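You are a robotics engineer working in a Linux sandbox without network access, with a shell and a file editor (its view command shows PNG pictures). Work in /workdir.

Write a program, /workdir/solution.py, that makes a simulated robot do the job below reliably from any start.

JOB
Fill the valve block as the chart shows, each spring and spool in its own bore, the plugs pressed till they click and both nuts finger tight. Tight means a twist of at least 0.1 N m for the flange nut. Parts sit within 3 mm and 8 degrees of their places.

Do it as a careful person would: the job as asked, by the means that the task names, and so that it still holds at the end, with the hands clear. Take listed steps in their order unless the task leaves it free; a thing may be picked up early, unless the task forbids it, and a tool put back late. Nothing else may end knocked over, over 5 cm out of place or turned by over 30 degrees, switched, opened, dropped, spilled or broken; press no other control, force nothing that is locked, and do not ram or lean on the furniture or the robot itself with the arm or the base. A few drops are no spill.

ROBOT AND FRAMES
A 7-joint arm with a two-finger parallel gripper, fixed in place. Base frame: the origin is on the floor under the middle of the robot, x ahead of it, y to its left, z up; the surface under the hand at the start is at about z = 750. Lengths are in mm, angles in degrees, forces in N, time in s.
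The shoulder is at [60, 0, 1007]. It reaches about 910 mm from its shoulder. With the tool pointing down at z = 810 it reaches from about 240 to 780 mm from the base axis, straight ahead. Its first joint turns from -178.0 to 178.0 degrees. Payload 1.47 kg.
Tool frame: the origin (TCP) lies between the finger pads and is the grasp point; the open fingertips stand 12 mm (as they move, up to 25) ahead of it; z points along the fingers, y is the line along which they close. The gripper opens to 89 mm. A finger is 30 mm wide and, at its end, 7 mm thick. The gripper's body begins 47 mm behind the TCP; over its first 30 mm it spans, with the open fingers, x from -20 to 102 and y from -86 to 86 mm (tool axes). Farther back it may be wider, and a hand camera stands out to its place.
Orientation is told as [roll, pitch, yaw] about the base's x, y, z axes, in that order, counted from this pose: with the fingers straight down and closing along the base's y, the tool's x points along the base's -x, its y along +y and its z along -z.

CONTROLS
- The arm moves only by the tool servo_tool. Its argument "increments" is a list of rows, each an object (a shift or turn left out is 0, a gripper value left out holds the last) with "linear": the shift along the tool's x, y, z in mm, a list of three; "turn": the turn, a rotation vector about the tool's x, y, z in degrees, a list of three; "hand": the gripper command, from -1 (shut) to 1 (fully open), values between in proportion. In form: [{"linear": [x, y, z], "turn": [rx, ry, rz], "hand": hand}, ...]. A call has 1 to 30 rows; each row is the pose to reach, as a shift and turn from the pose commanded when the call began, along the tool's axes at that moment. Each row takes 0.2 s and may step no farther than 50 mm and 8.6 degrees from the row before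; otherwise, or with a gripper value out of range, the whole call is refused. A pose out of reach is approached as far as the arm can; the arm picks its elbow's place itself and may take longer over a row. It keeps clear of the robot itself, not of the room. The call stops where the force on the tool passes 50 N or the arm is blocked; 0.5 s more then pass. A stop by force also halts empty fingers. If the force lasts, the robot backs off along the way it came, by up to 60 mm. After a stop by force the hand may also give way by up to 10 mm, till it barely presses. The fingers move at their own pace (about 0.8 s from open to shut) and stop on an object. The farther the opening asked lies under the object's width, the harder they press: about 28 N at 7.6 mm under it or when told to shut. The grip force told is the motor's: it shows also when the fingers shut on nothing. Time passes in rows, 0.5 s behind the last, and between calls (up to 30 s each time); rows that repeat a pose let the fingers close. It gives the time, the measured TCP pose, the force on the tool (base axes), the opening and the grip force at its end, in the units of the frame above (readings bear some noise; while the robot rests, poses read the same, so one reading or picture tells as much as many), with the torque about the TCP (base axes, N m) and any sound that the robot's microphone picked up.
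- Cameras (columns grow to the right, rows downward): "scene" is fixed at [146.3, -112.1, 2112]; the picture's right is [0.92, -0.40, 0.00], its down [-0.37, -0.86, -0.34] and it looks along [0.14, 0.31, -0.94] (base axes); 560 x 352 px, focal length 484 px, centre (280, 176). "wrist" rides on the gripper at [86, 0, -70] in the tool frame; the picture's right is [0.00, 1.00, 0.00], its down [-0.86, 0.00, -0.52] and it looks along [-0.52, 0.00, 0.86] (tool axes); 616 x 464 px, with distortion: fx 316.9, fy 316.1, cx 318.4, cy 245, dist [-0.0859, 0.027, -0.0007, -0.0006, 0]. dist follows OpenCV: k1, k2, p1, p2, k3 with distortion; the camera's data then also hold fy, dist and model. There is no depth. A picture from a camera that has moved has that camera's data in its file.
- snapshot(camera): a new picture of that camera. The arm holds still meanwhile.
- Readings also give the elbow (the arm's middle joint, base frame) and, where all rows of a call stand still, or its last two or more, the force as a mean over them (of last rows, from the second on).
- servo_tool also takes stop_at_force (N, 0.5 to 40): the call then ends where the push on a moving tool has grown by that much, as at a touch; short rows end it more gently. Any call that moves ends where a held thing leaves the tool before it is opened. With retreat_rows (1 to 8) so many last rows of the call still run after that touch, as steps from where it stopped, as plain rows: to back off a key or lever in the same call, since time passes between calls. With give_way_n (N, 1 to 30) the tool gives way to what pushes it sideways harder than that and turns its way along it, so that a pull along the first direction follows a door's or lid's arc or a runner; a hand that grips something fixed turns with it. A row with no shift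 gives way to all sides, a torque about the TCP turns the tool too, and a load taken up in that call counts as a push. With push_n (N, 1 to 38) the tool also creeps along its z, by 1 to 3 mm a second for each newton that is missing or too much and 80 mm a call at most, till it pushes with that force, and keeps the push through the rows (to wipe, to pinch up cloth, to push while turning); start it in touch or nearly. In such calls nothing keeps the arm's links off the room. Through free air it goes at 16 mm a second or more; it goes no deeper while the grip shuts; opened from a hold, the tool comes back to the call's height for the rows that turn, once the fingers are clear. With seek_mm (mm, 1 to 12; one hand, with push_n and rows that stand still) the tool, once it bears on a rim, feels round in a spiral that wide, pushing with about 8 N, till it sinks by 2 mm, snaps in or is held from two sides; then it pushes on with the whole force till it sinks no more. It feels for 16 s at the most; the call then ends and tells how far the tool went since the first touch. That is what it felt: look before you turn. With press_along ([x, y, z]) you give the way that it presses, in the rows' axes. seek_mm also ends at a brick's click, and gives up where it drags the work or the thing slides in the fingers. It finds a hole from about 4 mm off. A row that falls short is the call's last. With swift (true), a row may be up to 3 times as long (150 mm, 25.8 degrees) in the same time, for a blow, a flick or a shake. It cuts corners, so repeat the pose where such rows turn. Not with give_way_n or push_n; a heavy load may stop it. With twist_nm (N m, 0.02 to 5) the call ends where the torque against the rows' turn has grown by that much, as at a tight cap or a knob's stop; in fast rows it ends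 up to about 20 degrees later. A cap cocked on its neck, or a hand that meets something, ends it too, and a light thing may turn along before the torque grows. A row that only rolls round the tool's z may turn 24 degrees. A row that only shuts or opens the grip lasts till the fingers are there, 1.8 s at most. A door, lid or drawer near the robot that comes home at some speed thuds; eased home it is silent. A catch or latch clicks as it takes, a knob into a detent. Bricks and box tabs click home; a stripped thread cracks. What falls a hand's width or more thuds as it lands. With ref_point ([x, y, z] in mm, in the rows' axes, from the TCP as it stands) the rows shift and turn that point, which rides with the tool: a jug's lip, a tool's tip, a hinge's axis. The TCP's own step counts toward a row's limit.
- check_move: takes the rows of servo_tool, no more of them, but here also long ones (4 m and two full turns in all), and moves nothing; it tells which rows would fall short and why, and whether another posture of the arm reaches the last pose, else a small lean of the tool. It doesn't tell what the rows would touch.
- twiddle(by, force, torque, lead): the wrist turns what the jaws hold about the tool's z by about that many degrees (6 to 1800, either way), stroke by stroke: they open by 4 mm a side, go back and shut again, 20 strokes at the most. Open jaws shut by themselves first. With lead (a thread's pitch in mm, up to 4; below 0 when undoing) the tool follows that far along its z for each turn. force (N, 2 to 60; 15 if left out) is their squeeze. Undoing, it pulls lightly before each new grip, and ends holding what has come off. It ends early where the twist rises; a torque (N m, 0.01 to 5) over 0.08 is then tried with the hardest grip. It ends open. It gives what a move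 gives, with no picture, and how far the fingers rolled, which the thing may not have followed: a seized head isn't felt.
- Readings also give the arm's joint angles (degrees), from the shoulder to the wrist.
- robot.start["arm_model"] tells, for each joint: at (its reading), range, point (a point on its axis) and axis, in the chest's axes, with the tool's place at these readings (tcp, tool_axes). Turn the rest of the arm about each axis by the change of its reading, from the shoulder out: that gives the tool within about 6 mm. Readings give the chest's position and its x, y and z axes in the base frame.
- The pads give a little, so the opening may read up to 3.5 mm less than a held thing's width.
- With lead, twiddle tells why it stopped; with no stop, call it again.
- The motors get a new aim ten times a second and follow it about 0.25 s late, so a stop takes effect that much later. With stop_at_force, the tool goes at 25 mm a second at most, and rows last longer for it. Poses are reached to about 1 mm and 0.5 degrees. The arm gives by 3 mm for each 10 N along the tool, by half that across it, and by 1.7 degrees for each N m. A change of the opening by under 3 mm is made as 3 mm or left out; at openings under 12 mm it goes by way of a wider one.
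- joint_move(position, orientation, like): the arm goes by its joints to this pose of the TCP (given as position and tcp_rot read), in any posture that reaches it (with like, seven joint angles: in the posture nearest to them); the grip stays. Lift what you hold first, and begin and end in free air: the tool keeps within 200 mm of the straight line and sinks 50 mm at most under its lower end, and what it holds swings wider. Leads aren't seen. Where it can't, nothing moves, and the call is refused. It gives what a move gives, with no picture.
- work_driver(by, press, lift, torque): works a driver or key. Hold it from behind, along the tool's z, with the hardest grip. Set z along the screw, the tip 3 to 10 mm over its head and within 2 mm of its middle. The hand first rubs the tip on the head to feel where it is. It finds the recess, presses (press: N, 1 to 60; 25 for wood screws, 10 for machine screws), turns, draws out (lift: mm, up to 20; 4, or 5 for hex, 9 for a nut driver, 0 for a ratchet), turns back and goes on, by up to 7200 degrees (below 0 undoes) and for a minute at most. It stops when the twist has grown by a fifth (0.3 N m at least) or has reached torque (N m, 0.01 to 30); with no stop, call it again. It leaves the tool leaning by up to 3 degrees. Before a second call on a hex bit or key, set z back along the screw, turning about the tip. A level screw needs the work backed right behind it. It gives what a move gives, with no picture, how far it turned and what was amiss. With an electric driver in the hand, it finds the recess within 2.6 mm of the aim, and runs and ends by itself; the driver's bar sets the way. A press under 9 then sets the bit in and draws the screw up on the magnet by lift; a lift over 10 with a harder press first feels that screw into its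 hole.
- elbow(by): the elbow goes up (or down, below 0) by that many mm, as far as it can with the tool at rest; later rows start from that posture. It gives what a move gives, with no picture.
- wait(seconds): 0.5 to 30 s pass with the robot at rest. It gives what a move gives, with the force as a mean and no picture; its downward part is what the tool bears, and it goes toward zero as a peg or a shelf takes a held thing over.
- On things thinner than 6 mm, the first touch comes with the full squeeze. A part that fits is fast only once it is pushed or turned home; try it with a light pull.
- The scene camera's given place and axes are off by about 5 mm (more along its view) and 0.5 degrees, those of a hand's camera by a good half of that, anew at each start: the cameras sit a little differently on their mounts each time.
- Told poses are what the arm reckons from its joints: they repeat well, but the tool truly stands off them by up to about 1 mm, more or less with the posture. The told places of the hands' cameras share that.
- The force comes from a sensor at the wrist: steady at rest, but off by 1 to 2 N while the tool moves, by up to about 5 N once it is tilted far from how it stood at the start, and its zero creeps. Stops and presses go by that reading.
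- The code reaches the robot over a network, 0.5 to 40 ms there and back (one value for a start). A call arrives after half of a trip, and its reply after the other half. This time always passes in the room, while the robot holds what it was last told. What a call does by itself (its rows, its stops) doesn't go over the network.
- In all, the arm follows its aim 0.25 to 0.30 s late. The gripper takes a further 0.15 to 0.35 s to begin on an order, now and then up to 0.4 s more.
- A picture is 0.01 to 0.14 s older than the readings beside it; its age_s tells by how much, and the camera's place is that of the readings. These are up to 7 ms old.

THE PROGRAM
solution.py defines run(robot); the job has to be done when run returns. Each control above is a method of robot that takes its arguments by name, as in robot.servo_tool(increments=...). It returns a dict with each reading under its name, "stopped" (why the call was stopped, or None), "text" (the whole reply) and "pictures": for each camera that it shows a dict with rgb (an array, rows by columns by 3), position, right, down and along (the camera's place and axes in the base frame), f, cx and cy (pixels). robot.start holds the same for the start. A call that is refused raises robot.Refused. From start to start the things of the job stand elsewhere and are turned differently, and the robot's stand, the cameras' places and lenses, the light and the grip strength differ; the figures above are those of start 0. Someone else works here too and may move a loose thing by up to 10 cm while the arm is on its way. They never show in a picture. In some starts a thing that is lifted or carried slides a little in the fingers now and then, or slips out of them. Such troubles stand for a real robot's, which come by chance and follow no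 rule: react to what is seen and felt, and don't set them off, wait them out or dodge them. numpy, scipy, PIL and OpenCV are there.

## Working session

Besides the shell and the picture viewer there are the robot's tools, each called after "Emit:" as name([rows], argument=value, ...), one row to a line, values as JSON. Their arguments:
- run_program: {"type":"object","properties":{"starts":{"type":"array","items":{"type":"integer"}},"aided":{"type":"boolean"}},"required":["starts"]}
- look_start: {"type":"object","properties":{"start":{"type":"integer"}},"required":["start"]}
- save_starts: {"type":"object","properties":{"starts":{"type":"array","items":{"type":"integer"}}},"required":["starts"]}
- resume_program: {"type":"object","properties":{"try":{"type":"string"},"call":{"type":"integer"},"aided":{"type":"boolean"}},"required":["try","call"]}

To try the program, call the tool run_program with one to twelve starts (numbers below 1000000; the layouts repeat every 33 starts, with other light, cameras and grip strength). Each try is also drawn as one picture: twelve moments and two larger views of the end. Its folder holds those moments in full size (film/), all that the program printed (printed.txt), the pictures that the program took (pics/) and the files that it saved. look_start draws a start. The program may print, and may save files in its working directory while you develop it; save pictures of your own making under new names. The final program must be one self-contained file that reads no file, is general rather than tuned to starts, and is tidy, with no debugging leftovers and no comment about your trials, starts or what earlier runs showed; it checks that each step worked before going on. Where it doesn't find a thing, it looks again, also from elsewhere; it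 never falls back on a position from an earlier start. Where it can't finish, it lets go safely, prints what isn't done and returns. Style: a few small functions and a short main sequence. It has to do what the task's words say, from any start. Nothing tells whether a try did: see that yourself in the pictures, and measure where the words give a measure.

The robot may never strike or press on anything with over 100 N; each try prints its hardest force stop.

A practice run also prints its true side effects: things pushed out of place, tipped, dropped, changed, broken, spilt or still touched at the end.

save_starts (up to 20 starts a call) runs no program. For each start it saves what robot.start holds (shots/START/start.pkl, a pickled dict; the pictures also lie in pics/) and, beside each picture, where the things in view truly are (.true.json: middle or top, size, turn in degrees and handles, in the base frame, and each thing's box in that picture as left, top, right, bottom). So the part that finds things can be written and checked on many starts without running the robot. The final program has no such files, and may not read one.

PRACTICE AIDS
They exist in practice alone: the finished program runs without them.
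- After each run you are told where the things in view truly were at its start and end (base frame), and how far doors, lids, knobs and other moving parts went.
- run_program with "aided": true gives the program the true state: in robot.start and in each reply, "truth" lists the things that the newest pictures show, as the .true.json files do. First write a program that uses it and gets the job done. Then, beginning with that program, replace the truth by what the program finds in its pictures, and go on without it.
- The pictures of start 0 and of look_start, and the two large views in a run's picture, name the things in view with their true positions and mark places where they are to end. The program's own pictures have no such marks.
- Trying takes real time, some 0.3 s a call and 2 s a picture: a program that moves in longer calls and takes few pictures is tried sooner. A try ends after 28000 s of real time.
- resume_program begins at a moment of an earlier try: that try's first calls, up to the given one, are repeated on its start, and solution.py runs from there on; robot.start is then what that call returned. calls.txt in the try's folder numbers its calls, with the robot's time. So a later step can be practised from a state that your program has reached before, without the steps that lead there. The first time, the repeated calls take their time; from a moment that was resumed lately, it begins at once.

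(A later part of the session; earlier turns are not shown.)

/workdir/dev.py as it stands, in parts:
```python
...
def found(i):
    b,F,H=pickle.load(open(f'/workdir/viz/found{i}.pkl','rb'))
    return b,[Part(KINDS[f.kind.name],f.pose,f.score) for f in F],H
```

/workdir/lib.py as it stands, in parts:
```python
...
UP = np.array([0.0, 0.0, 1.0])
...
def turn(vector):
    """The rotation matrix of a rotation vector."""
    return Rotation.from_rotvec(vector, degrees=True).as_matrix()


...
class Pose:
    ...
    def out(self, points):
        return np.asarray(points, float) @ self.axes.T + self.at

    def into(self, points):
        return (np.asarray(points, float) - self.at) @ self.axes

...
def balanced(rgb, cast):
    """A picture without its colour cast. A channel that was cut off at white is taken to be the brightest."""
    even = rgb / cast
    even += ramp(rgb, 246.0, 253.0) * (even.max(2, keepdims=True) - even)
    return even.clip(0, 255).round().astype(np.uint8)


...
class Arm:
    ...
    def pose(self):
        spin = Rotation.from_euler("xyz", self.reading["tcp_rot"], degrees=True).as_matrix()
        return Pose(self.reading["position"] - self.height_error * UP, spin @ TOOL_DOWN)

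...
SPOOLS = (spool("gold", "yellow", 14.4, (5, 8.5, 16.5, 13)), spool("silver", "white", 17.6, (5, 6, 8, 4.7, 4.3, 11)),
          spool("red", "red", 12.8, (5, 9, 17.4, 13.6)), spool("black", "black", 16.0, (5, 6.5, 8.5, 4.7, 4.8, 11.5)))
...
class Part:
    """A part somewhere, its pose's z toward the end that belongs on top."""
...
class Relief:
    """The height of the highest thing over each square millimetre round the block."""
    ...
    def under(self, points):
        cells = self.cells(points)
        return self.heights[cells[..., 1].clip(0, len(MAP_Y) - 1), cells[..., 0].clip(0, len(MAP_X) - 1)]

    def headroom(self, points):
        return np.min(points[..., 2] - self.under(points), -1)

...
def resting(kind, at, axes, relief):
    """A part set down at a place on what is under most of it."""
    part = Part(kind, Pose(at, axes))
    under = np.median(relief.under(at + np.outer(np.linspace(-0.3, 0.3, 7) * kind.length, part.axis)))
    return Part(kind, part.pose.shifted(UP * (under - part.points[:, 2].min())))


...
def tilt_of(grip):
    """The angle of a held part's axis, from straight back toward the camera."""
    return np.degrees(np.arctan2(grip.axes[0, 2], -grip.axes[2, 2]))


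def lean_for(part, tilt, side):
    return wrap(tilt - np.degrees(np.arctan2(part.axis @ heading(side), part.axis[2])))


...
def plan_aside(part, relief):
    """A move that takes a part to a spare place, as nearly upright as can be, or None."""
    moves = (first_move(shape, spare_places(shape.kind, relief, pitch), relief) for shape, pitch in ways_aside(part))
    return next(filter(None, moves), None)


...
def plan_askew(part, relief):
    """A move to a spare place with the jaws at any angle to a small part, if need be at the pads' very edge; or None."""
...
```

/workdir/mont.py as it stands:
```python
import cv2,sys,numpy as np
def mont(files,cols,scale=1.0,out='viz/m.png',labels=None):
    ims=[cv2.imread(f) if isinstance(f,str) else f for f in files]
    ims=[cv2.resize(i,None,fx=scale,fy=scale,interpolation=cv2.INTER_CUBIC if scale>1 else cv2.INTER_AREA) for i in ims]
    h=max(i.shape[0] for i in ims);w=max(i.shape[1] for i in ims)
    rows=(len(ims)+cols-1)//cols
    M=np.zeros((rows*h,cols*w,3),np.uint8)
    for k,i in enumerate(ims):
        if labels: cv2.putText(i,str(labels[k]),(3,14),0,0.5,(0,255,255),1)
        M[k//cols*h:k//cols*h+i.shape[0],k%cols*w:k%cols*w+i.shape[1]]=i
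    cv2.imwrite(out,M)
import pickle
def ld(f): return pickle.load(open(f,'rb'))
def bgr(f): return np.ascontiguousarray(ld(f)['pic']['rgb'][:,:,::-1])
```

View /workdir/plugs.png

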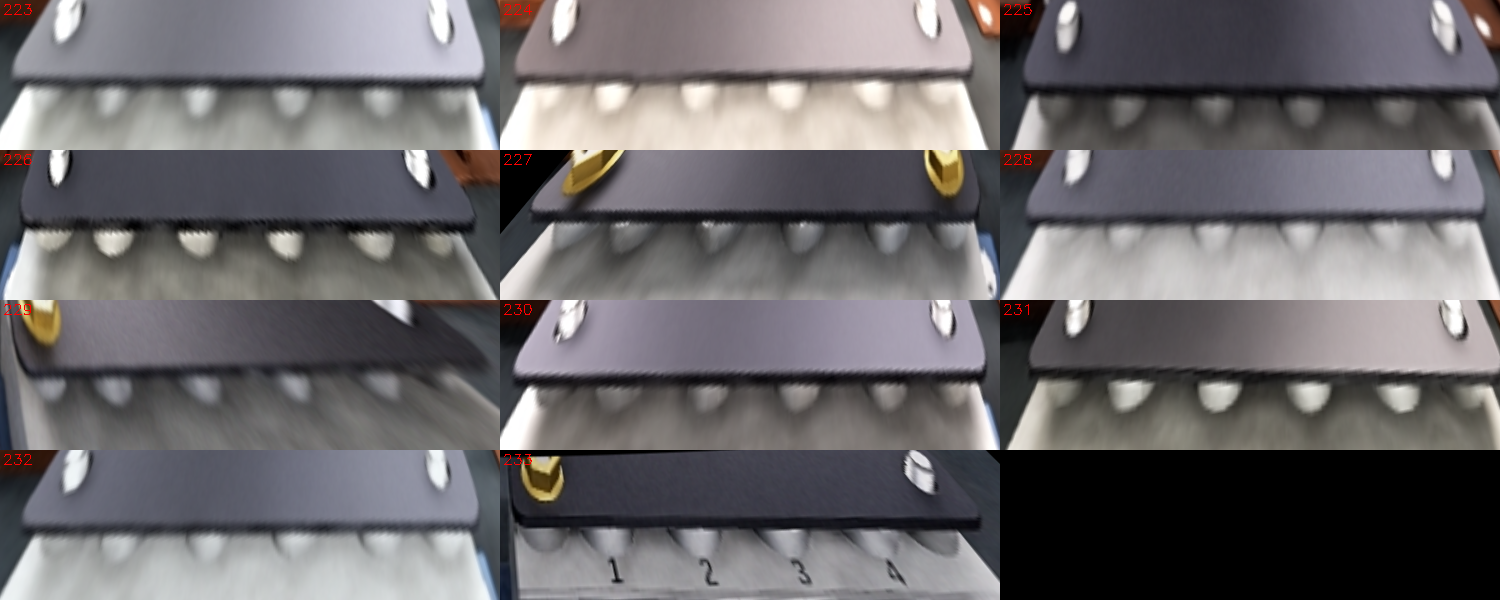

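View /workdir/ends.png

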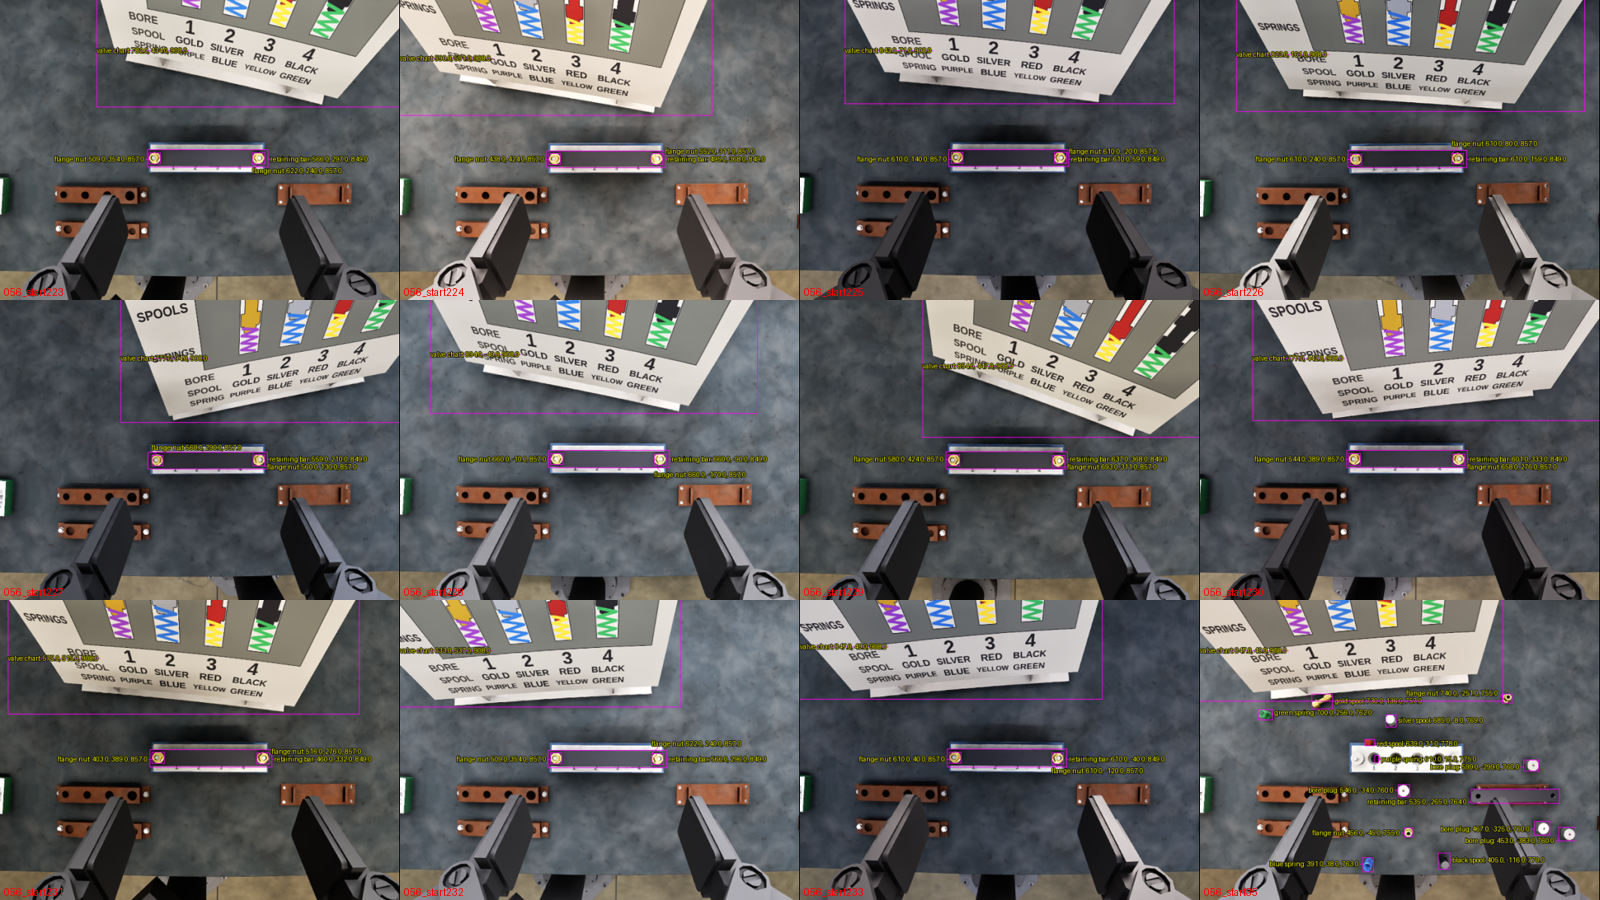

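```bash
cd /workdir; cp -r src src_v6; cat src/a_geom.py; cat mc2.py; cat dev.py; nproc; sed -n 85,133p src/d_parts.py
```

```text
"""Fills the valve block: springs, spools, plugs, retaining bar and nuts.

Lengths are in mm, angles in degrees, forces in N. Everything is located in the wrist camera's
pictures, by fitting the known shapes of the parts and fixtures to them.
"""
import colorsys
import contextlib
import copy
import itertools
from collections import Counter
from dataclasses import dataclass, replace
from functools import cached_property, lru_cache

import cv2
import numpy as np
from scipy.ndimage import map_coordinates
from scipy.optimize import least_squares, linear_sum_assignment
from scipy.spatial.transform import Rotation

UP = np.array([0.0, 0.0, 1.0])
TABLE_Z = 750.0
TOOL_DOWN = np.diag([-1.0, 1.0, -1.0])
SHOULDER = np.array([60.0, 0.0, 1007.0])
CAMERA_AT = np.array([86.0, 0.0, -70.0])
CAMERA_SLANT = 31.2


class Trouble(Exception):
    """A step that could not be done."""


# ---------------------------------------------------------------- geometry

def unit(v):
    return v / np.linalg.norm(v, axis=-1, keepdims=True)


def turn(vector):
    """The rotation matrix of a rotation vector."""
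    return Rotation.from_rotvec(vector, degrees=True).as_matrix()


def rotvec(matrix):
    return Rotation.from_matrix(matrix).as_rotvec(degrees=True)


def swing(a, b):
    """The shortest rotation vector that turns direction a into direction b."""
    axis = np.cross(a, b)
    size = np.linalg.norm(axis)
    return axis / max(size, 1e-9) * np.degrees(np.arctan2(size, np.dot(a, b)))


def wrap(angle):
    return (angle + 180.0) % 360.0 - 180.0


def heading(angle):
    angle = np.radians(angle)
    return np.stack([np.cos(angle), np.sin(angle), 0.0 * angle], -1)


def bearing(v):
    return np.degrees(np.arctan2(v[1], v[0]))


def grid(*ticks):
    return np.array(list(itertools.product(*ticks)), float)


def ramp(value, low, high):
    return np.clip((value - low) / (high - low), 0.0, 1.0)


def tool_axes(camera_side, lean=0.0):
    """The tool with its camera toward a bearing, the fingers leaning out toward that side."""
    return turn(UP * (camera_side + 180.0)) @ turn([0.0, lean, 0.0]) @ TOOL_DOWN


@dataclass
class Pose:
    at: np.ndarray
    axes: np.ndarray

    def out(self, points):
        return np.asarray(points, float) @ self.axes.T + self.at

    def into(self, points):
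        return (np.asarray(points, float) - self.at) @ self.axes

    def shifted(self, by):
        return Pose(self.at + by, self.axes)

    def turned(self, by):
        return Pose(self.at, turn(by) @ self.axes)


def to_polar(pose):
    """Radius, bearing, height, lean (two numbers) and roll of a tool pose, seen from the shoulder."""
    arm = pose.at - SHOULDER
    axes = turn(-UP * bearing(arm)) @ pose.axes
    lean = swing(-UP, axes[:, 2])
    roll = bearing(turn(-lean) @ axes[:, 0])
    return np.array([np.hypot(*arm[:2]), bearing(arm), pose.at[2], lean[0], lean[1], roll])


def from_polar(q):
    at = SHOULDER * [1, 1, 0] + q[0] * heading(q[1]) + q[2] * UP
    return Pose(at, turn(UP * q[1]) @ turn([q[3], q[4], 0.0]) @ tool_axes(q[5]))
import sys,time,pickle
from dev import *
import lib
def boxed(part, yaw):
    axes = turn(UP * yaw)
    corners = part.points @ axes
    span, width, length = np.ptp(corners, axis=0).round(1)
    middle = axes @ (corners.min(0) + corners.max(0)) / 2
    return Part(Slab(part.kind.name, part.kind.colour, length, width, span), Pose(middle, axes))
rng=np.random.default_rng(int(sys.argv[1]))
out=[];t0=time.time();n=0
kinds=list(SPRINGS+SPOOLS)+[PLUG,PLUG,NUT,NUT]
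while time.time()-t0<500:
    L=int(rng.integers(33));b,F,H=found(L);R=Relief(b,H.astype(np.float32))
    near=R.widened(14)
    for _ in range(6):
        k=kinds[rng.integers(len(kinds))]
        while True:
            xy=np.array([rng.uniform(-360,360),rng.uniform(-200,70),-84]);at=b.out(xy)
            pitch=90 if k not in (PLUG,NUT) else rng.choice([0,90,180])
            p=resting(k,at,turn(UP*rng.uniform(0,360))@turn([0,pitch,0]),R);n+=1
            if R.headroom(p.points)>-0.3 and p.points[:,2].min()<TABLE_Z+8 and near.headroom(p.points)<-1: break
        t=time.time();m=plan_aside(p,R);t=time.time()-t
        sk=None
        if not m:
            for s in (20,-20,75,-75,30,-30,60,-60,45,-45):
                q=boxed(p,bearing(p.axis)+s)
                if first_move(q,spare_places(q.kind,R,0),R): sk=s;break
        yaw=wrap(bearing(p.axis)-bearing(b.axes[:,0]))
        out.append((L,k.name,xy[:2].round(),pitch,round(yaw),bool(m),sk,t))
        if not m: print(out[-1],round(np.linalg.norm((at-SHOULDER)[:2])),flush=True)
print(n,len(out),sum(not o[5] for o in out),sum(not o[5] and o[6] is None for o in out),np.mean([o[7] for o in out]))
pickle.dump(out,open(f'viz/mc2_{sys.argv[1]}.pkl','wb'))
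import pickle,numpy as np,cv2,glob
from lib import *
from mont import mont
np.set_printoptions(precision=3,suppress=True,linewidth=200)
def mkview(d):
    v=View.__new__(View);v.__dict__.update(d);v.camera=Pose(**d['camera']);v.tool=Pose(**d['tool']);return v
def survey(path):
    s=pickle.load(open(path,'rb'));return [mkview(d) for d in s['views']],Pose(**s['block']),s['truth']
def B(im): return np.ascontiguousarray(im[:,:,::-1])
def lv(p): return mkview(pickle.load(open(p,'rb')))
def tri(vs,uvs):
    A=np.zeros((3,3));b=np.zeros(3)
    for c,u in zip(vs,uvs):
        v=c.rays(u)[0];M=np.eye(3)-np.outer(v,v);A+=M;b+=M@c.camera.at
    return np.linalg.solve(A,b)
def spath(i): return glob.glob(f'/workdir/runs/0[01][019]_start{i}/survey.pkl')[-1]
def draw(v,parts,at=None,size=80,k=3,gamma=0.7,R=None):
    u=v.pixels(parts[0].pose.at if at is None else at).round()
    im=cv2.resize(B(cv2.getRectSubPix((255*(v.rgb/255)**gamma).astype(np.uint8),(size+1,size+1),tuple(map(float,u)))),None,fx=k,fy=k,interpolation=cv2.INTER_CUBIC)
    for p in parts:
        pts=p.outline(v.camera.at)[0]
        for q in (v.pixels(pts)-u+size/2+0.5)*k-0.5: cv2.circle(im,tuple(map(int,q.round())),0,(0,255,0),1)
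    return im
KINDS={k.name:k for k in SPRINGS+SPOOLS+(PLUG,NUT,BAR)}
import lib
class _B: name='retaining bar'
lib.Bar=_B
def found(i):
    b,F,H=pickle.load(open(f'/workdir/viz/found{i}.pkl','rb'))
    return b,[Part(KINDS[f.kind.name],f.pose,f.score) for f in F],H
2

def spool(name, colour, diameter, lengths):
    """A spool from the lengths of its nose and then of its lands and grooves in turn."""
    return Round(name + " spool", colour, tuple(zip(lengths, itertools.cycle((diameter - 5.0, diameter)))))


# What the chart shows for bores 1 to 4.
SPRINGS = (spring("purple", 13.6, 22), spring("blue", 16.8, 26), spring("yellow", 12.0, 20), spring("green", 15.2, 24))
SPOOLS = (spool("gold", "yellow", 14.4, (5, 8.5, 16.5, 13)), spool("silver", "white", 17.6, (5, 6, 8, 4.7, 4.3, 11)),
          spool("red", "red", 12.8, (5, 9, 17.4, 13.6)), spool("black", "black", 16.0, (5, 6.5, 8.5, 4.7, 4.8, 11.5)))
PLUG = Round("bore plug", "white", ((8, 20), (12, 24)), 4.5)
NUT = Round("flange nut", "yellow", ((2, 17), (9, 13.6)), 7.5)
BAR = Slab("retaining bar", "black", 5.0, 26.0, 188.0, 11.0)
PARTS = (*SPRINGS, *SPOOLS, *[PLUG] * len(BORE_X), BAR, *[NUT] * len(STUD_X))


@dataclass(eq=False)
class Part:
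    """A part somewhere, its pose's z toward the end that belongs on top."""
    kind: object
    pose: Pose
    score: float = 0.0

    @property
    def axis(self):
        return self.pose.axes[:, 2]

    @property
    def solids(self):
        return [self.pose.out(solid) for solid in self.kind.solids]

    @property
    def points(self):
        return np.vstack(self.solids)

    def shifted(self, by):
        return Part(self.kind, self.pose.shifted(by))

    def outline(self, eye):
        """Its edges that an eye sees: points, pieces of edge and, on the silhouette, short steps inward."""
        eye = self.pose.into(eye)
        points, pieces = self.kind.edges(eye)
        sight = np.geomspace(0.3, 45.0, 14)[:, None] * unit(eye - points)[:, None]
        seen = ~self.kind.contains(points[:, None] + sight).any(1)
        points, pieces, sight = points[seen], pieces[seen], np.hstack([sight[seen], -sight[seen]])
        across = max(1.2, np.linalg.norm(eye) / 140.0) * unit(np.cross(pieces, eye - points))
        left, right = (self.kind.contains((points + s * across)[:, None] + sight).any(1) for s in (1, -1))
        inward = across * (1.0 * left - right)[:, None]
        return self.pose.out(points), pieces @ self.pose.axes.T, inward @ self.pose.axes.T
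```

```bash
cd /workdir && sed -n 95,175p runs/056_start35/calls.txt | tr '\n' ';'; ls runs/056_start35/pics | grep png | head -45 | tr '\n' ' '; cat chaos2.py
```

```text
95 145.7 s servo_tool;96 145.8 s check_move;97 149.1 s servo_tool;98 151.2 s servo_tool;99 153.3 s servo_tool;100 154.9 s servo_tool;101 154.9 s check_move;102 156.3 s servo_tool;103 157.3 s wait;104 157.3 s snapshot;105 159.3 s servo_tool;106 159.3 s check_move;107 162.8 s servo_tool;108 163.9 s wait;109 163.9 s snapshot;110 164.0 s check_move;111 167.9 s servo_tool;112 169.0 s wait;113 169.0 s snapshot;114 173.2 s elbow;115 173.2 s check_move;116 176.2 s servo_tool;117 177.2 s wait;118 177.2 s snapshot;119 179.5 s servo_tool;120 181.6 s servo_tool;121 183.6 s servo_tool;122 185.2 s servo_tool;123 185.2 s check_move;124 189.2 s servo_tool;125 190.2 s servo_tool;126 192.2 s servo_tool;127 193.9 s servo_tool;128 195.9 s servo_tool;129 196.0 s check_move;130 198.2 s servo_tool;131 200.3 s servo_tool;132 202.4 s servo_tool;133 204.0 s servo_tool;134 204.0 s check_move;135 205.4 s servo_tool;136 206.4 s wait;137 206.4 s snapshot;138 208.8 s servo_tool;139 208.9 s check_move;140 210.9 s servo_tool;141 211.9 s wait;142 211.9 s snapshot;143 213.0 s elbow;144 213.1 s check_move;145 216.0 s servo_tool;146 217.0 s wait;147 217.1 s snapshot;148 217.2 s check_move;149 219.1 s servo_tool;150 220.2 s wait;151 220.2 s snapshot;152 221.6 s elbow;153 221.7 s check_move;154 224.4 s servo_tool;155 225.5 s wait;156 225.5 s snapshot;157 225.6 s check_move;158 227.7 s servo_tool;159 228.7 s wait;160 228.8 s snapshot;161 228.9 s check_move;162 231.0 s servo_tool;163 232.0 s wait;164 232.0 s snapshot;165 232.1 s check_move;166 234.1 s servo_tool;167 235.1 s wait;168 235.1 s snapshot;169 235.2 s check_move;170 238.1 s servo_tool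;171 239.1 s wait;172 239.1 s snapshot;173 250.5 s servo_tool;174 250.6 s check_move;175 255.0 s servo_tool;000_scene.png 000_wrist.png 005_wrist.png 009_wrist.png 012_wrist.png 017_wrist.png 022_wrist.png 026_wrist.png 031_wrist.png 035_wrist.png 040_wrist.png 044_wrist.png 049_wrist.png 054_wrist.png 059_wrist.png 064_wrist.png 069_wrist.png 074_wrist.png 088_wrist.png 093_wrist.png 098_wrist.png 127_wrist.png 132_wrist.png 137_wrist.png 143_wrist.png 164_wrist.png 170_wrist.png 175_wrist.png 179_wrist.png 185_wrist.png 189_wrist.png 193_wrist.png 197_wrist.png 202_wrist.png 208_wrist.png 214_wrist.png 229_wrist.png 235_wrist.png 241_wrist.png 255_wrist.png 262_wrist.png 267_wrist.png 281_wrist.png 287_wrist.png 292_wrist.png # dev only: lay parts askew between the racks or by the block, then go on as usual
plan_askew=trace(plan_askew,False);plan_aside=trace(plan_aside,False)
_install=install
CH={'rng':None,'n':0}
def install(cell,kind,x,*a):
    if CH['rng'] is None: CH['rng']=np.random.default_rng(int(abs(cell.block.at[0])*10))
    rng=CH['rng'];CH['n']+=1
    if CH['n']>8: raise Trouble('end of the trial')
    if kind in SPRINGS or CH['n'] in (2,6):
        R=cell.relief()
        for _ in range(300):
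            if rng.random()<0.7: xy=[rng.uniform(-270,-165),rng.uniform(-116,-109)];yaw=rng.choice([-1,1])*(rng.uniform(35,55) if kind in SPRINGS else rng.uniform(20,30))
            else: xy=[rng.uniform(-60,60),rng.uniform(-54,-46)];yaw=rng.choice([-1,1])*rng.uniform(20,50)
            ps=[resting(kind,cell.block.out([*xy,0]),cell.block.axes@turn(UP*(yaw+f))@turn([0,90,0]),R) for f in (0,180)]
            if R.widened(1).headroom(ps[0].points)>-0.1 and ps[0].points[:,2].min()<TABLE_Z+1: break
        log('CHAOS',kind.name,np.round(xy),round(yaw))
        with mishaps(cell):
            goals=[p.shifted(UP*h) for h in (3,9,15,21,30) for p in ps]
            cell.lower(bring(cell,goals));let_go(cell)
            cell.survey()
    return _install(cell,kind,x,*a)
```

```bash
cd /workdir && cat > t64.py <<'E'
from dev import *
import lib,time,sys
b,F,H=found(2);R=Relief(b,H.astype(np.float32))
print(b.into([730,136,757]))
k=SPOOLS[0]
# front edge of the chart in the relief
for x in (-210,-176,-140):
    ys=np.arange(60,200);h=R.under(b.out(np.c_[0*ys+x,ys,0*ys]));print(x,ys[np.argmax(h>760)])
p=resting(k,np.array([730,136,750.]),turn(UP*(-152+90))@turn([0,90,0]),R)
print(p.pose.at,b.into(p.points)[:,1].max(),R.headroom(p.points))
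for d in (0,3,6,9,12,16,20,25,30):
    q=Part(k,Pose(np.array([730-d,136,757.2]),p.pose.axes))
    t=time.time();a=plan_aside(q,R);s=a or plan_askew(q,R)
    print(d,bool(a),bool(s),round(time.time()-t,1),s and (round(lean_for(s.part,tilt_of(s.grip),s.pick_side)),round(s.pick_side),s.part.kind))
E
python t64.py; python - <<'E'
import cv2,numpy as np
ims=[cv2.imread(f'/workdir/runs/056_start35/pics/{n}_wrist.png') for n in (229,235)]
import lib
cv2.imwrite('/workdir/m.png',np.hstack([lib.balanced(i[:,:,::-1],np.array([1.66,1,.73]))[:,:,::-1] for i in ims]))
E
```

```text
[-175.739  120.805  -73.758]
-210 129
-176 132
-140 135
[730.  136.  757.2] 137.20103756006873 -59.793012301779186
0 False False 88.9 None
3 False False 85.6 None
6 False True 38.6 (-8, 165, Slab(name='gold spool', colour='yellow', length=np.float64(14.400000000000091), width=np.float64(39.63664410342068), span=np.float64(37.94632080918541), hole=0.0))
9 True True 5.1 (-8, 208, Slab(name='gold spool', colour='yellow', length=np.float64(14.4), width=np.float64(43.0), span=np.float64(14.4), hole=0.0))
12 True True 5.0 (-8, 208, Slab(name='gold spool', colour='yellow', length=np.float64(14.4), width=np.float64(43.0), span=np.float64(14.4), hole=0.0))
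16 True True 4.9 (-8, 208, Slab(name='gold spool', colour='yellow', length=np.float64(14.4), width=np.float64(43.0), span=np.float64(14.4), hole=0.0))
20 True True 4.6 (0, 208, Slab(name='gold spool', colour='yellow', length=np.float64(14.4), width=np.float64(43.0), span=np.float64(14.4), hole=0.0))
25 True True 4.9 (0, 208, Slab(name='gold spool', colour='yellow', length=np.float64(14.4), width=np.float64(43.0), span=np.float64(14.4), hole=0.0))
30 True True 4.7 (52, -62, Round(name='gold spool', colour='yellow', steps=((5, 9.4), (8.5, 14.4), (16.5, 9.4), (13, 14.4)), hole=0.0))
```

View /workdir/m.png

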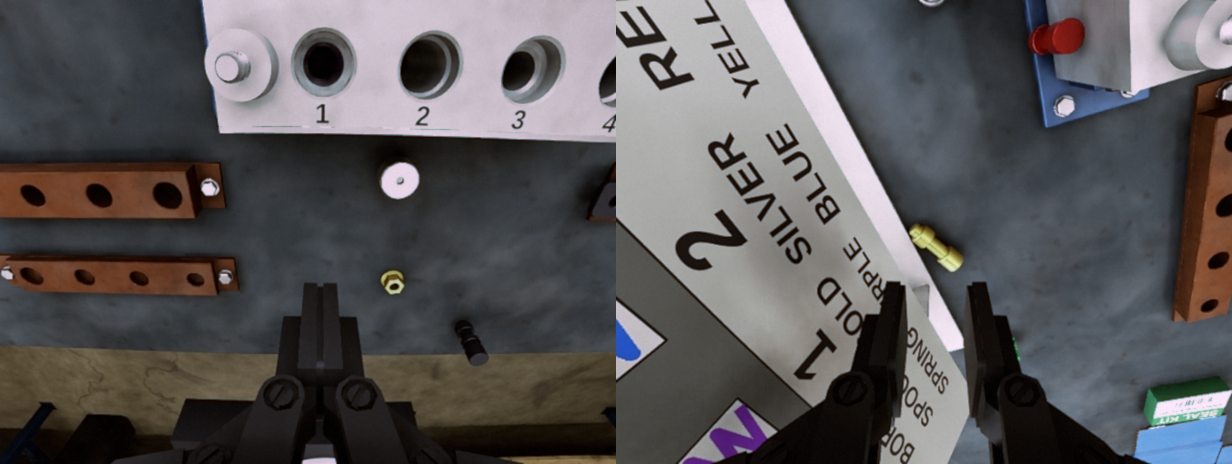

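```bash
cd /workdir; md5sum solution.py final_v6.py
```

```text
4fea7f667655ddd0ca3af4f75b0d8de3  solution.py
4fea7f667655ddd0ca3af4f75b0d8de3  final_v6.py
```

Emit:
run_program(starts=[35,234,235,236,237,238,239,240,241,242,243,244])

```text
start 35: the program ran to its end; ended at 1630 s after 749 calls; force stops 0; side effects: none; picture: runs/057_start35/film.png
truly, at the start (base frame, mm): purple spring middle [487.0, 14.0, 761.0], turned 51.0 degrees; gold spool middle [652.0, 102.0, 771.0], turned 60.0 degrees; blue spring middle [391.0, 38.0, 763.0], turned 90.0 degrees; silver spool middle [685.0, -8.0, 769.0], turned 132.0 degrees; yellow spring middle [608.0, -145.0, 766.0], turned -61.0 degrees; green spring middle [700.0, 256.0, 762.0], turned -147.0 degrees; black spool middle [405.0, -116.0, 770.0], turned 4.0 degrees; retaining bar middle [535.0, -265.0, 764.0], turned -90.0 degrees; bore plug middle [453.0, -383.0, 760.0], turned -29.0 degrees; bore plug middle [599.0, -299.0, 760.0], turned -29.0 degrees; bore plug middle [546.0, -34.0, 760.0], turned -55.0 degrees; bore plug middle [467.0, -325.0, 760.0], turned -45.0 degrees; flange nut middle [456.0, -45.0, 755.0], turned 71.0 degrees; flange nut middle [740.0, -251.0, 755.0], turned 129.0 degrees; pinion pin middle [470.0, -494.0, 772.0], turned -90.0 degrees
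truly, at the end (base frame, mm): retaining bar middle [610.0, -40.0, 849.0], turned -90.0 degrees; flange nut middle [610.0, 40.0, 857.0], turned 45.0 degrees; flange nut middle [610.0, -120.0, 857.0], turned 108.0 degrees; valve chart middle [847.0, 49.0, 908.0], turned -85.0 degrees
truly, parts that move: blue mailer right inner wall turns from 90 (shut) to 0 (open) degrees: 0 at the start, 0 to 0 on the way, 0 at the end; blue mailer right wall top turns from 90 (shut) to 0 (open) degrees: 0 at the start, 0 to 0 on the way, 0 at the end
The valve block is filled, its plugs have clicked and both nuts are tight.

start 234: the program ran to its end; ended at 1673 s after 797 calls; force stops 0; side effects: none; picture: runs/057_start234/film.png
truly, at the start (base frame, mm): purple spring middle [338.0, 298.0, 761.0], turned -93.0 degrees; gold spool middle [413.0, 482.0, 771.0], turned 67.0 degrees; blue spring middle [401.0, 525.0, 763.0], turned 10.0 degrees; silver spool middle [568.0, 250.0, 769.0], turned 83.0 degrees; yellow spring middle [472.0, 227.0, 760.0], turned 166.0 degrees; red spool middle [389.0, 301.0, 772.0], turned -67.0 degrees; green spring middle [334.0, 576.0, 762.0], turned -169.0 degrees; black spool middle [495.0, 366.0, 758.0], turned 136.0 degrees; retaining bar middle [672.0, 156.0, 764.0], turned -45.0 degrees; bore plug middle [407.0, 360.0, 760.0], turned -114.0 degrees; bore plug middle [493.0, 120.0, 760.0], turned 139.0 degrees; bore plug middle [744.0, 221.0, 760.0], turned 123.0 degrees; bore plug middle [818.0, 180.0, 760.0], turned -23.0 degrees; flange nut middle [688.0, -37.0, 755.0], turned -26.0 degrees; flange nut middle [512.0, 262.0, 755.0], turned -72.0 degrees; seal kit middle [191.0, 629.0, 759.0], turned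 41.0 degrees
truly, at the end (base frame, mm): retaining bar middle [566.0, 368.0, 849.0], turned -45.0 degrees; flange nut middle [622.0, 311.0, 857.0], turned -28.0 degrees; flange nut middle [509.0, 424.0, 857.0], turned -51.0 degrees; valve chart middle [605.0, 580.0, 908.0], turned -47.0 degrees
truly, parts that move: blue mailer right inner wall turns from 90 (shut) to 0 (open) degrees: 0 at the start, 0 to 0 on the way, 0 at the end; blue mailer right lid wing turns from 90 (shut) to 0 (open) degrees: 0 at the start, 0 to 0 on the way, 0 at the end; blue mailer right wall top turns from 90 (shut) to 0 (open) degrees: 0 at the start, 0 to 0 on the way, 0 at the end
The valve block is filled, its plugs have clicked and both nuts are tight.

start 235: the program ran to its end; ended at 1617 s after 733 calls; force stops 0; side effects: none; picture: runs/057_start235/film.png
truly, at the start (base frame, mm): purple spring middle [393.0, 562.0, 761.0], turned 0.0 degrees; gold spool middle [206.0, 462.0, 775.0], turned 109.0 degrees; blue spring middle [4.0, 591.0, 763.0], turned -3.0 degrees; silver spool middle [469.0, 505.0, 769.0], turned -166.0 degrees; yellow spring middle [130.0, 759.0, 760.0], turned -129.0 degrees; red spool middle [257.0, 440.0, 772.0], turned 87.0 degrees; green spring middle [324.0, 573.0, 768.0], turned 166.0 degrees; black spool middle [209.0, 372.0, 770.0], turned -86.0 degrees; retaining bar middle [495.0, 262.0, 764.0], turned -45.0 degrees; bore plug middle [668.0, 476.0, 760.0], turned -113.0 degrees; bore plug middle [278.0, 387.0, 760.0], turned -148.0 degrees; bore plug middle [600.0, 163.0, 760.0], turned 135.0 degrees; bore plug middle [659.0, 260.0, 760.0], turned 109.0 degrees; flange nut middle [286.0, 596.0,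 755.0], turned 160.0 degrees; flange nut middle [377.0, 238.0, 755.0], turned -46.0 degrees; pinion pin middle [611.0, 54.0, 772.0], turned -45.0 degrees
truly, at the end (base frame, mm): retaining bar middle [388.0, 474.0, 849.0], turned 135.0 degrees; flange nut middle [332.0, 530.0, 857.0], turned 125.0 degrees; flange nut middle [445.0, 417.0, 857.0], turned -73.0 degrees; valve chart middle [517.0, 695.0, 908.0], turned -41.0 degrees
The valve block is filled, its plugs have clicked and both nuts are tight.

start 236: the program ran to its end; ended at 1729 s after 838 calls; force stops 0; side effects: none; picture: runs/057_start236/film.png
truly, at the start (base frame, mm): purple spring middle [222.0, 503.0, 761.0], turned 141.0 degrees; gold spool middle [534.0, 325.0, 771.0], turned 150.0 degrees; blue spring middle [286.0, 403.0, 763.0], turned -46.0 degrees; silver spool middle [612.0, 277.0, 769.0], turned 36.0 degrees; yellow spring middle [498.0, 549.0, 760.0], turned -23.0 degrees; red spool middle [311.0, 384.0, 772.0], turned -49.0 degrees; green spring middle [422.0, 272.0, 762.0], turned -68.0 degrees; black spool middle [232.0, 554.0, 770.0], turned -150.0 degrees; retaining bar middle [707.0, 191.0, 764.0], turned -45.0 degrees; bore plug middle [514.0, 195.0, 760.0], turned 45.0 degrees; bore plug middle [730.0, 358.0, 760.0], turned -142.0 degrees; bore plug middle [752.0, 243.0, 760.0], turned -149.0 degrees; bore plug middle [719.0, 296.0, 760.0], turned 54.0 degrees; flange nut middle [480.0, 382.0, 755.0], turned 58.0 degrees; flange nut middle [834.0, 199.0, 755.0], turned 31.0 degrees
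truly, at the end (base frame, mm): retaining bar middle [601.0, 403.0, 849.0], turned -45.0 degrees; flange nut middle [544.0, 460.0, 857.0], turned -14.0 degrees; flange nut middle [658.0, 346.0, 857.0], turned 11.0 degrees; valve chart middle [815.0, 532.0, 908.0], turned -29.0 degrees
Mishap: the fingers missed the flange nut.
The valve block is filled, its plugs have clicked and both nuts are tight.

start 237: the program ran to its end; ended at 2019 s after 970 calls; force stops 0; side effects: none; picture: runs/057_start237/film.png
truly, at the start (base frame, mm): purple spring middle [531.0, 271.0, 761.0], turned -117.0 degrees; gold spool middle [524.0, 230.0, 771.0], turned -83.0 degrees; blue spring middle [566.0, 259.0, 758.0], turned -91.0 degrees; silver spool middle [393.0, 632.0, 769.0], turned 177.0 degrees; yellow spring middle [488.0, 215.0, 760.0], turned -136.0 degrees; red spool middle [447.0, 230.0, 772.0], turned 21.0 degrees; green spring middle [410.0, 346.0, 762.0], turned -179.0 degrees; black spool middle [599.0, 93.0, 770.0], turned -41.0 degrees; retaining bar middle [535.0, 35.0, 764.0], turned -90.0 degrees; bore plug middle [510.0, 175.0, 760.0], turned 154.0 degrees; bore plug middle [406.0, 12.0, 760.0], turned 167.0 degrees; bore plug middle [616.0, -61.0, 760.0], turned 115.0 degrees; bore plug middle [719.0, 88.0, 760.0], turned -2.0 degrees; flange nut middle [467.0, 330.0, 755.0], turned -152.0 degrees; flange nut middle [568.0, 308.0, 755.0], turned 137.0 degrees; pinion pin middle [470.0, -194.0, 772.0], turned -90.0 degrees
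truly, at the end (base frame, mm): retaining bar middle [610.0, 260.0, 849.0], turned -90.0 degrees; flange nut middle [610.0, 340.0, 857.0], turned 152.0 degrees; flange nut middle [610.0, 180.0, 857.0], turned -43.0 degrees; valve chart middle [807.0, 363.0, 908.0], turned -69.0 degrees
truly, parts that move: blue mailer right inner wall turns from 90 (shut) to 0 (open) degrees: 0 at the start, 0 to 0 on the way, 0 at the end; blue mailer right wall top turns from 90 (shut) to 0 (open) degrees: 0 at the start, 0 to 0 on the way, 0 at the end; blue mailer right front ear turns from 90 (shut) to 0 (open) degrees: -0 at the start, -0 to -0 on the way, -0 at the end
Mishap: the blue spring slipped out of the fingers.
Mishap: the fingers missed the blue spring.
The valve block is filled, its plugs have clicked and both nuts are tight.

start 238: the program ran to its end; ended at 1631 s after 779 calls; force stops 0; side effects: none; picture: runs/057_start238/film.png
truly, at the start (base frame, mm): purple spring middle [646.0, 351.0, 761.0], turned -56.0 degrees; gold spool middle [365.0, 329.0, 771.0], turned 122.0 degrees; blue spring middle [473.0, 244.0, 763.0], turned 128.0 degrees; silver spool middle [421.0, 141.0, 769.0], turned 41.0 degrees; yellow spring middle [427.0, 269.0, 760.0], turned -109.0 degrees; red spool middle [583.0, 421.0, 772.0], turned -73.0 degrees; green spring middle [351.0, 377.0, 762.0], turned -58.0 degrees; black spool middle [346.0, 498.0, 770.0], turned -161.0 degrees; retaining bar middle [485.0, -15.0, 764.0], turned -90.0 degrees; bore plug middle [629.0, 213.0, 760.0], turned 140.0 degrees; bore plug middle [324.0, 110.0, 760.0], turned -89.0 degrees; bore plug middle [364.0, -173.0, 760.0], turned -148.0 degrees; bore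 plug middle [568.0, 26.0, 760.0], turned -46.0 degrees; flange nut middle [644.0, 114.0, 755.0], turned -40.0 degrees; flange nut middle [396.0, 43.0, 755.0], turned 16.0 degrees; pinion pin middle [420.0, -244.0, 772.0], turned -90.0 degrees
truly, at the end (base frame, mm): retaining bar middle [559.0, 211.0, 849.0], turned 90.0 degrees; flange nut middle [560.0, 290.0, 857.0], turned 106.0 degrees; flange nut middle [560.0, 130.0, 857.0], turned 3.0 degrees; valve chart middle [816.0, 223.0, 908.0], turned -98.0 degrees
The valve block is filled, its plugs have clicked and both nuts are tight.

start 239: the program ran to its end; ended at 1583 s after 721 calls; force stops 0; side effects: none; picture: runs/057_start239/film.png
truly, at the start (base frame, mm): purple spring middle [386.0, 298.0, 761.0], turned 4.0 degrees; gold spool middle [223.0, 562.0, 771.0], turned -159.0 degrees; blue spring middle [471.0, 294.0, 763.0], turned 33.0 degrees; silver spool middle [179.0, 494.0, 769.0], turned 79.0 degrees; yellow spring middle [325.0, 487.0, 760.0], turned -71.0 degrees; red spool middle [453.0, 471.0, 772.0], turned -121.0 degrees; green spring middle [662.0, 202.0, 762.0], turned 132.0 degrees; black spool middle [253.0, 322.0, 770.0], turned 156.0 degrees; retaining bar middle [636.0, 120.0, 764.0], turned -45.0 degrees; bore plug middle [333.0, 229.0, 760.0], turned -160.0 degrees; bore plug middle [568.0, 422.0, 760.0], turned -28.0 degrees; bore plug middle [663.0, -34.0, 760.0], turned 153.0 degrees; bore plug middle [530.0, 231.0, 760.0], turned -173.0 degrees; flange nut middle [442.0, 208.0, 755.0], turned -161.0 degrees; flange nut middle [408.0, 241.0, 755.0], turned 38.0 degrees; valve chart middle [697.0, 516.0, 908.0], turned -52.0 degrees
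truly, at the end (base frame, mm): retaining bar middle [530.0, 332.0, 849.0], turned -45.0 degrees; flange nut middle [587.0, 276.0, 857.0], turned 171.0 degrees; flange nut middle [474.0, 389.0, 857.0], turned 28.0 degrees; valve chart middle [697.0, 516.0, 908.0], turned -52.0 degrees
truly, parts that move: blue mailer right inner wall turns from 90 (shut) to 0 (open) degrees: 0 at the start, 0 to 0 on the way, 0 at the end; blue mailer right wall top turns from 90 (shut) to 0 (open) degrees: 0 at the start, 0 to 0 on the way, 0 at the end; blue mailer right outer wall turns from 90 (shut) to 0 (open) degrees: -0 at the start, -0 to -0 on the way, -0 at the end; blue mailer right front ear turns from 90 (shut) to 0 (open) degrees: -0 at the start, -0 to -0 on the way, -0 at the end
The valve block is filled, its plugs have clicked and both nuts are tight.

start 240: the program ran to its end; ended at 1659 s after 761 calls; force stops 0; side effects: none; picture: runs/057_start240/film.png
truly, at the start (base frame, mm): purple spring middle [419.0, 271.0, 761.0], turned 63.0 degrees; gold spool middle [440.0, 457.0, 771.0], turned -72.0 degrees; blue spring middle [499.0, 190.0, 763.0], turned 75.0 degrees; silver spool middle [366.0, 291.0, 769.0], turned -72.0 degrees; yellow spring middle [410.0, 613.0, 760.0], turned -166.0 degrees; red spool middle [463.0, 516.0, 772.0], turned 154.0 degrees; green spring middle [480.0, 340.0, 762.0], turned 114.0 degrees; black spool middle [515.0, 300.0, 770.0], turned -138.0 degrees; retaining bar middle [707.0, 120.0, 764.0], turned -45.0 degrees; bore plug middle [650.0, 73.0, 760.0], turned 99.0 degrees; bore plug middle [706.0, 336.0, 760.0], turned -115.0 degrees; bore plug middle [551.0, 201.0, 760.0], turned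 -61.0 degrees; bore plug middle [743.0, 181.0, 760.0], turned 109.0 degrees; flange nut middle [615.0, 205.0, 755.0], turned -43.0 degrees
truly, at the end (base frame, mm): retaining bar middle [601.0, 332.0, 849.0], turned -45.0 degrees; flange nut middle [544.0, 389.0, 857.0], turned -55.0 degrees; flange nut middle [658.0, 276.0, 857.0], turned 152.0 degrees; valve chart middle [681.0, 562.0, 908.0], turned -41.0 degrees
truly, parts that move: blue mailer right inner wall turns from 90 (shut) to 0 (open) degrees: 0 at the start, 0 to 0 on the way, 0 at the end; blue mailer right wall top turns from 90 (shut) to 0 (open) degrees: 0 at the start, 0 to 0 on the way, 0 at the end; blue mailer right back ear turns from 90 (shut) to 0 (open) degrees: 0 at the start, 0 to 0 on the way, 0 at the end; blue mailer right lid wing turns from 90 (shut) to 0 (open) degrees: 0 at the start, 0 to 0 on the way, 0 at the end; blue mailer right outer wall turns from 90 (shut) to 0 (open) degrees: -0 at the start, -0 to -0 on the way, -0 at the end
The valve block is filled, its plugs have clicked and both nuts are tight.

start 241: the program ran to its end; ended at 1650 s after 813 calls; force stops 0; side effects: none; picture: runs/057_start241/film.png
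truly, at the start (base frame, mm): purple spring middle [513.0, 224.0, 761.0], turned 108.0 degrees; gold spool middle [615.0, 209.0, 771.0], turned 96.0 degrees; blue spring middle [546.0, 283.0, 763.0], turned -161.0 degrees; silver spool middle [530.0, 542.0, 769.0], turned 16.0 degrees; yellow spring middle [290.0, 507.0, 760.0], turned -30.0 degrees; red spool middle [456.0, 522.0, 772.0], turned 25.0 degrees; green spring middle [321.0, 343.0, 762.0], turned 138.0 degrees; black spool middle [482.0, 278.0, 770.0], turned -81.0 degrees; retaining bar middle [707.0, 120.0, 764.0], turned -45.0 degrees; bore plug middle [437.0, 254.0, 760.0], turned 86.0 degrees; bore plug middle [469.0, 442.0, 760.0], turned 105.0 degrees; bore plug middle [723.0, 1.0, 760.0], turned 168.0 degrees; bore plug middle [611.0, 125.0, 760.0], turned -63.0 degrees; flange nut middle [847.0, 23.0, 755.0], turned -4.0 degrees; seal kit middle [226.0, 594.0, 759.0], turned 41.0 degrees; blue mailer right inner wall middle [155.0, 654.0, 751.0], turned to 0.0 degrees (shut 90.0, open 0.0)
truly, at the end (base frame, mm): retaining bar middle [601.0, 332.0, 849.0], turned -45.0 degrees; flange nut middle [658.0, 276.0, 857.0], turned -8.0 degrees; flange nut middle [544.0, 389.0, 857.0], turned 169.0 degrees; valve chart middle [783.0, 401.0, 908.0], turned -37.0 degrees
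truly, parts that move: blue mailer right inner wall turns from 90 (shut) to 0 (open) degrees: 0 at the start, 0 to 0 on the way, 0 at the end; blue mailer right wall top turns from 90 (shut) to 0 (open) degrees: 0 at the start, 0 to 0 on the way, 0 at the end; blue mailer right back ear turns from 90 (shut) to 0 (open) degrees: 0 at the start, 0 to 0 on the way, 0 at the end; blue mailer right lid wing turns from 90 (shut) to 0 (open) degrees: 0 at the start, 0 to 0 on the way, 0 at the end; blue mailer right outer wall turns from 90 (shut) to 0 (open) degrees: -0 at the start, -0 to -0 on the way, -0 at the end; blue mailer right front ear turns from 90 (shut) to 0 (open) degrees: -0 at the start, -0 to -0 on the way, -0 at the end
Mishap: the bore plug slipped out of the fingers.
The valve block is filled, its plugs have clicked and both nuts are tight.

start 242: the program ran to its end; ended at 1759 s after 873 calls; force stops 0; side effects: none; picture: runs/057_start242/film.png
truly, at the start (base frame, mm): purple spring middle [480.0, 242.0, 761.0], turned -146.0 degrees; gold spool middle [506.0, 457.0, 777.0], turned 137.0 degrees; blue spring middle [476.0, 582.0, 763.0], turned -134.0 degrees; silver spool middle [331.0, 628.0, 769.0], turned -124.0 degrees; red spool middle [275.0, 442.0, 772.0], turned -64.0 degrees; green spring middle [312.0, 663.0, 762.0], turned 127.0 degrees; black spool middle [479.0, 379.0, 770.0], turned 149.0 degrees; retaining bar middle [707.0, 191.0, 764.0], turned -45.0 degrees; bore plug middle [640.0, 476.0, 760.0], turned 170.0 degrees; bore plug middle [729.0, 404.0, 760.0], turned -19.0 degrees; bore plug middle [528.0, 298.0, 760.0], turned -86.0 degrees; bore plug middle [510.0, 180.0, 760.0], turned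 -22.0 degrees; flange nut middle [615.0, 271.0, 755.0], turned 133.0 degrees; flange nut middle [604.0, 168.0, 755.0], turned -179.0 degrees
truly, at the end (base frame, mm): retaining bar middle [602.0, 403.0, 849.0], turned -45.0 degrees; flange nut middle [544.0, 460.0, 857.0], turned 110.0 degrees; flange nut middle [658.0, 346.0, 857.0], turned 152.0 degrees; valve chart middle [769.0, 570.0, 908.0], turned -43.0 degrees
truly, parts that move: blue mailer right inner wall turns from 90 (shut) to 0 (open) degrees: 0 at the start, 0 to 0 on the way, 0 at the end
Mishap: the silver spool slipped out of the fingers.
Mishap: the fingers missed the yellow spring.
The valve block is filled, its plugs have clicked and both nuts are tight.

start 243: the program ran to its end; ended at 1911 s after 877 calls; force stops 0; side effects: none; picture: runs/057_start243/film.png
truly, at the start (base frame, mm): purple spring middle [448.0, 425.0, 757.0], turned 121.0 degrees; gold spool middle [490.0, 505.0, 771.0], turned -123.0 degrees; blue spring middle [639.0, 116.0, 763.0], turned -141.0 degrees; silver spool middle [641.0, 338.0, 769.0], turned -22.0 degrees; yellow spring middle [630.0, 443.0, 760.0], turned -7.0 degrees; red spool middle [432.0, 510.0, 772.0], turned 99.0 degrees; green spring middle [489.0, 124.0, 762.0], turned 42.0 degrees; black spool middle [446.0, 355.0, 758.0], turned -90.0 degrees; retaining bar middle [485.0, -115.0, 764.0], turned -90.0 degrees; bore plug middle [390.0, 176.0, 760.0], turned -151.0 degrees; bore plug middle [576.0, -124.0, 760.0], turned 117.0 degrees; bore plug middle [419.0, 81.0, 760.0], turned 42.0 degrees; bore plug middle [625.0, -8.0, 760.0], turned 37.0 degrees; flange nut middle [437.0, 154.0, 755.0], turned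 -144.0 degrees; flange nut middle [515.0, 67.0, 755.0], turned 27.0 degrees; valve chart middle [785.0, 65.0, 908.0], turned -92.0 degrees
truly, at the end (base frame, mm): retaining bar middle [560.0, 109.0, 849.0], turned 90.0 degrees; flange nut middle [560.0, 190.0, 857.0], turned 159.0 degrees; flange nut middle [560.0, 30.0, 857.0], turned 2.0 degrees; valve chart middle [785.0, 65.0, 908.0], turned -92.0 degrees
truly, parts that move: blue mailer right inner wall turns from 90 (shut) to 0 (open) degrees: 0 at the start, 0 to 0 on the way, 0 at the end; blue mailer right wall top turns from 90 (shut) to 0 (open) degrees: 0 at the start, 0 to 0 on the way, 0 at the end; blue mailer right outer wall turns from 90 (shut) to 0 (open) degrees: -0 at the start, -0 to -0 on the way, -0 at the end; blue mailer right front ear turns from 90 (shut) to 0 (open) degrees: -0 at the start, -0 to -0 on the way, -0 at the end; blue mailer right back ear turns from 90 (shut) to 0 (open) degrees: 0 at the start, 0 to 0 on the way, 0 at the end; blue mailer right lid wing turns from 90 (shut) to 0 (open) degrees: 0 at the start, 0 to 0 on the way, 0 at the end
Mishap: the hand did not get where it was going.
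The valve block is filled, its plugs have clicked and both nuts are tight.

start 244: the program ran to its end; ended at 1631 s after 733 calls; force stops 0; side effects: none; picture: runs/057_start244/film.png
truly, at the start (base frame, mm): purple spring middle [102.0, 544.0, 761.0], turned -84.0 degrees; gold spool middle [141.0, 434.0, 771.0], turned -178.0 degrees; blue spring middle [-69.0, 701.0, 763.0], turned 38.0 degrees; silver spool middle [374.0, 506.0, 769.0], turned -160.0 degrees; yellow spring middle [126.0, 790.0, 760.0], turned -120.0 degrees; red spool middle [-27.0, 509.0, 772.0], turned -16.0 degrees; green spring middle [273.0, 432.0, 762.0], turned 102.0 degrees; black spool middle [141.0, 681.0, 770.0], turned -105.0 degrees; retaining bar middle [353.0, 332.0, 764.0], turned -45.0 degrees; bore plug middle [344.0, 169.0, 760.0], turned -91.0 degrees; bore plug middle [497.0, 337.0, 760.0], turned 91.0 degrees; bore plug middle [325.0, 557.0, 760.0], turned -154.0 degrees; bore plug middle [497.0, 212.0, 760.0], turned 74.0 degrees; flange nut middle [229.0, 371.0, 755.0], turned -108.0 degrees; flange nut middle [275.0, 305.0, 755.0], turned 98.0 degrees
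truly, at the end (base frame, mm): retaining bar middle [247.0, 545.0, 849.0], turned -45.0 degrees; flange nut middle [304.0, 488.0, 857.0], turned -135.0 degrees; flange nut middle [191.0, 601.0, 857.0], turned 78.0 degrees; valve chart middle [451.0, 665.0, 908.0], turned -47.0 degrees
truly, parts that move: blue mailer right inner wall turns from 90 (shut) to 0 (open) degrees: 0 at the start, 0 to 0 on the way, 0 at the end
The valve block is filled, its plugs have clicked and both nuts are tight.
```

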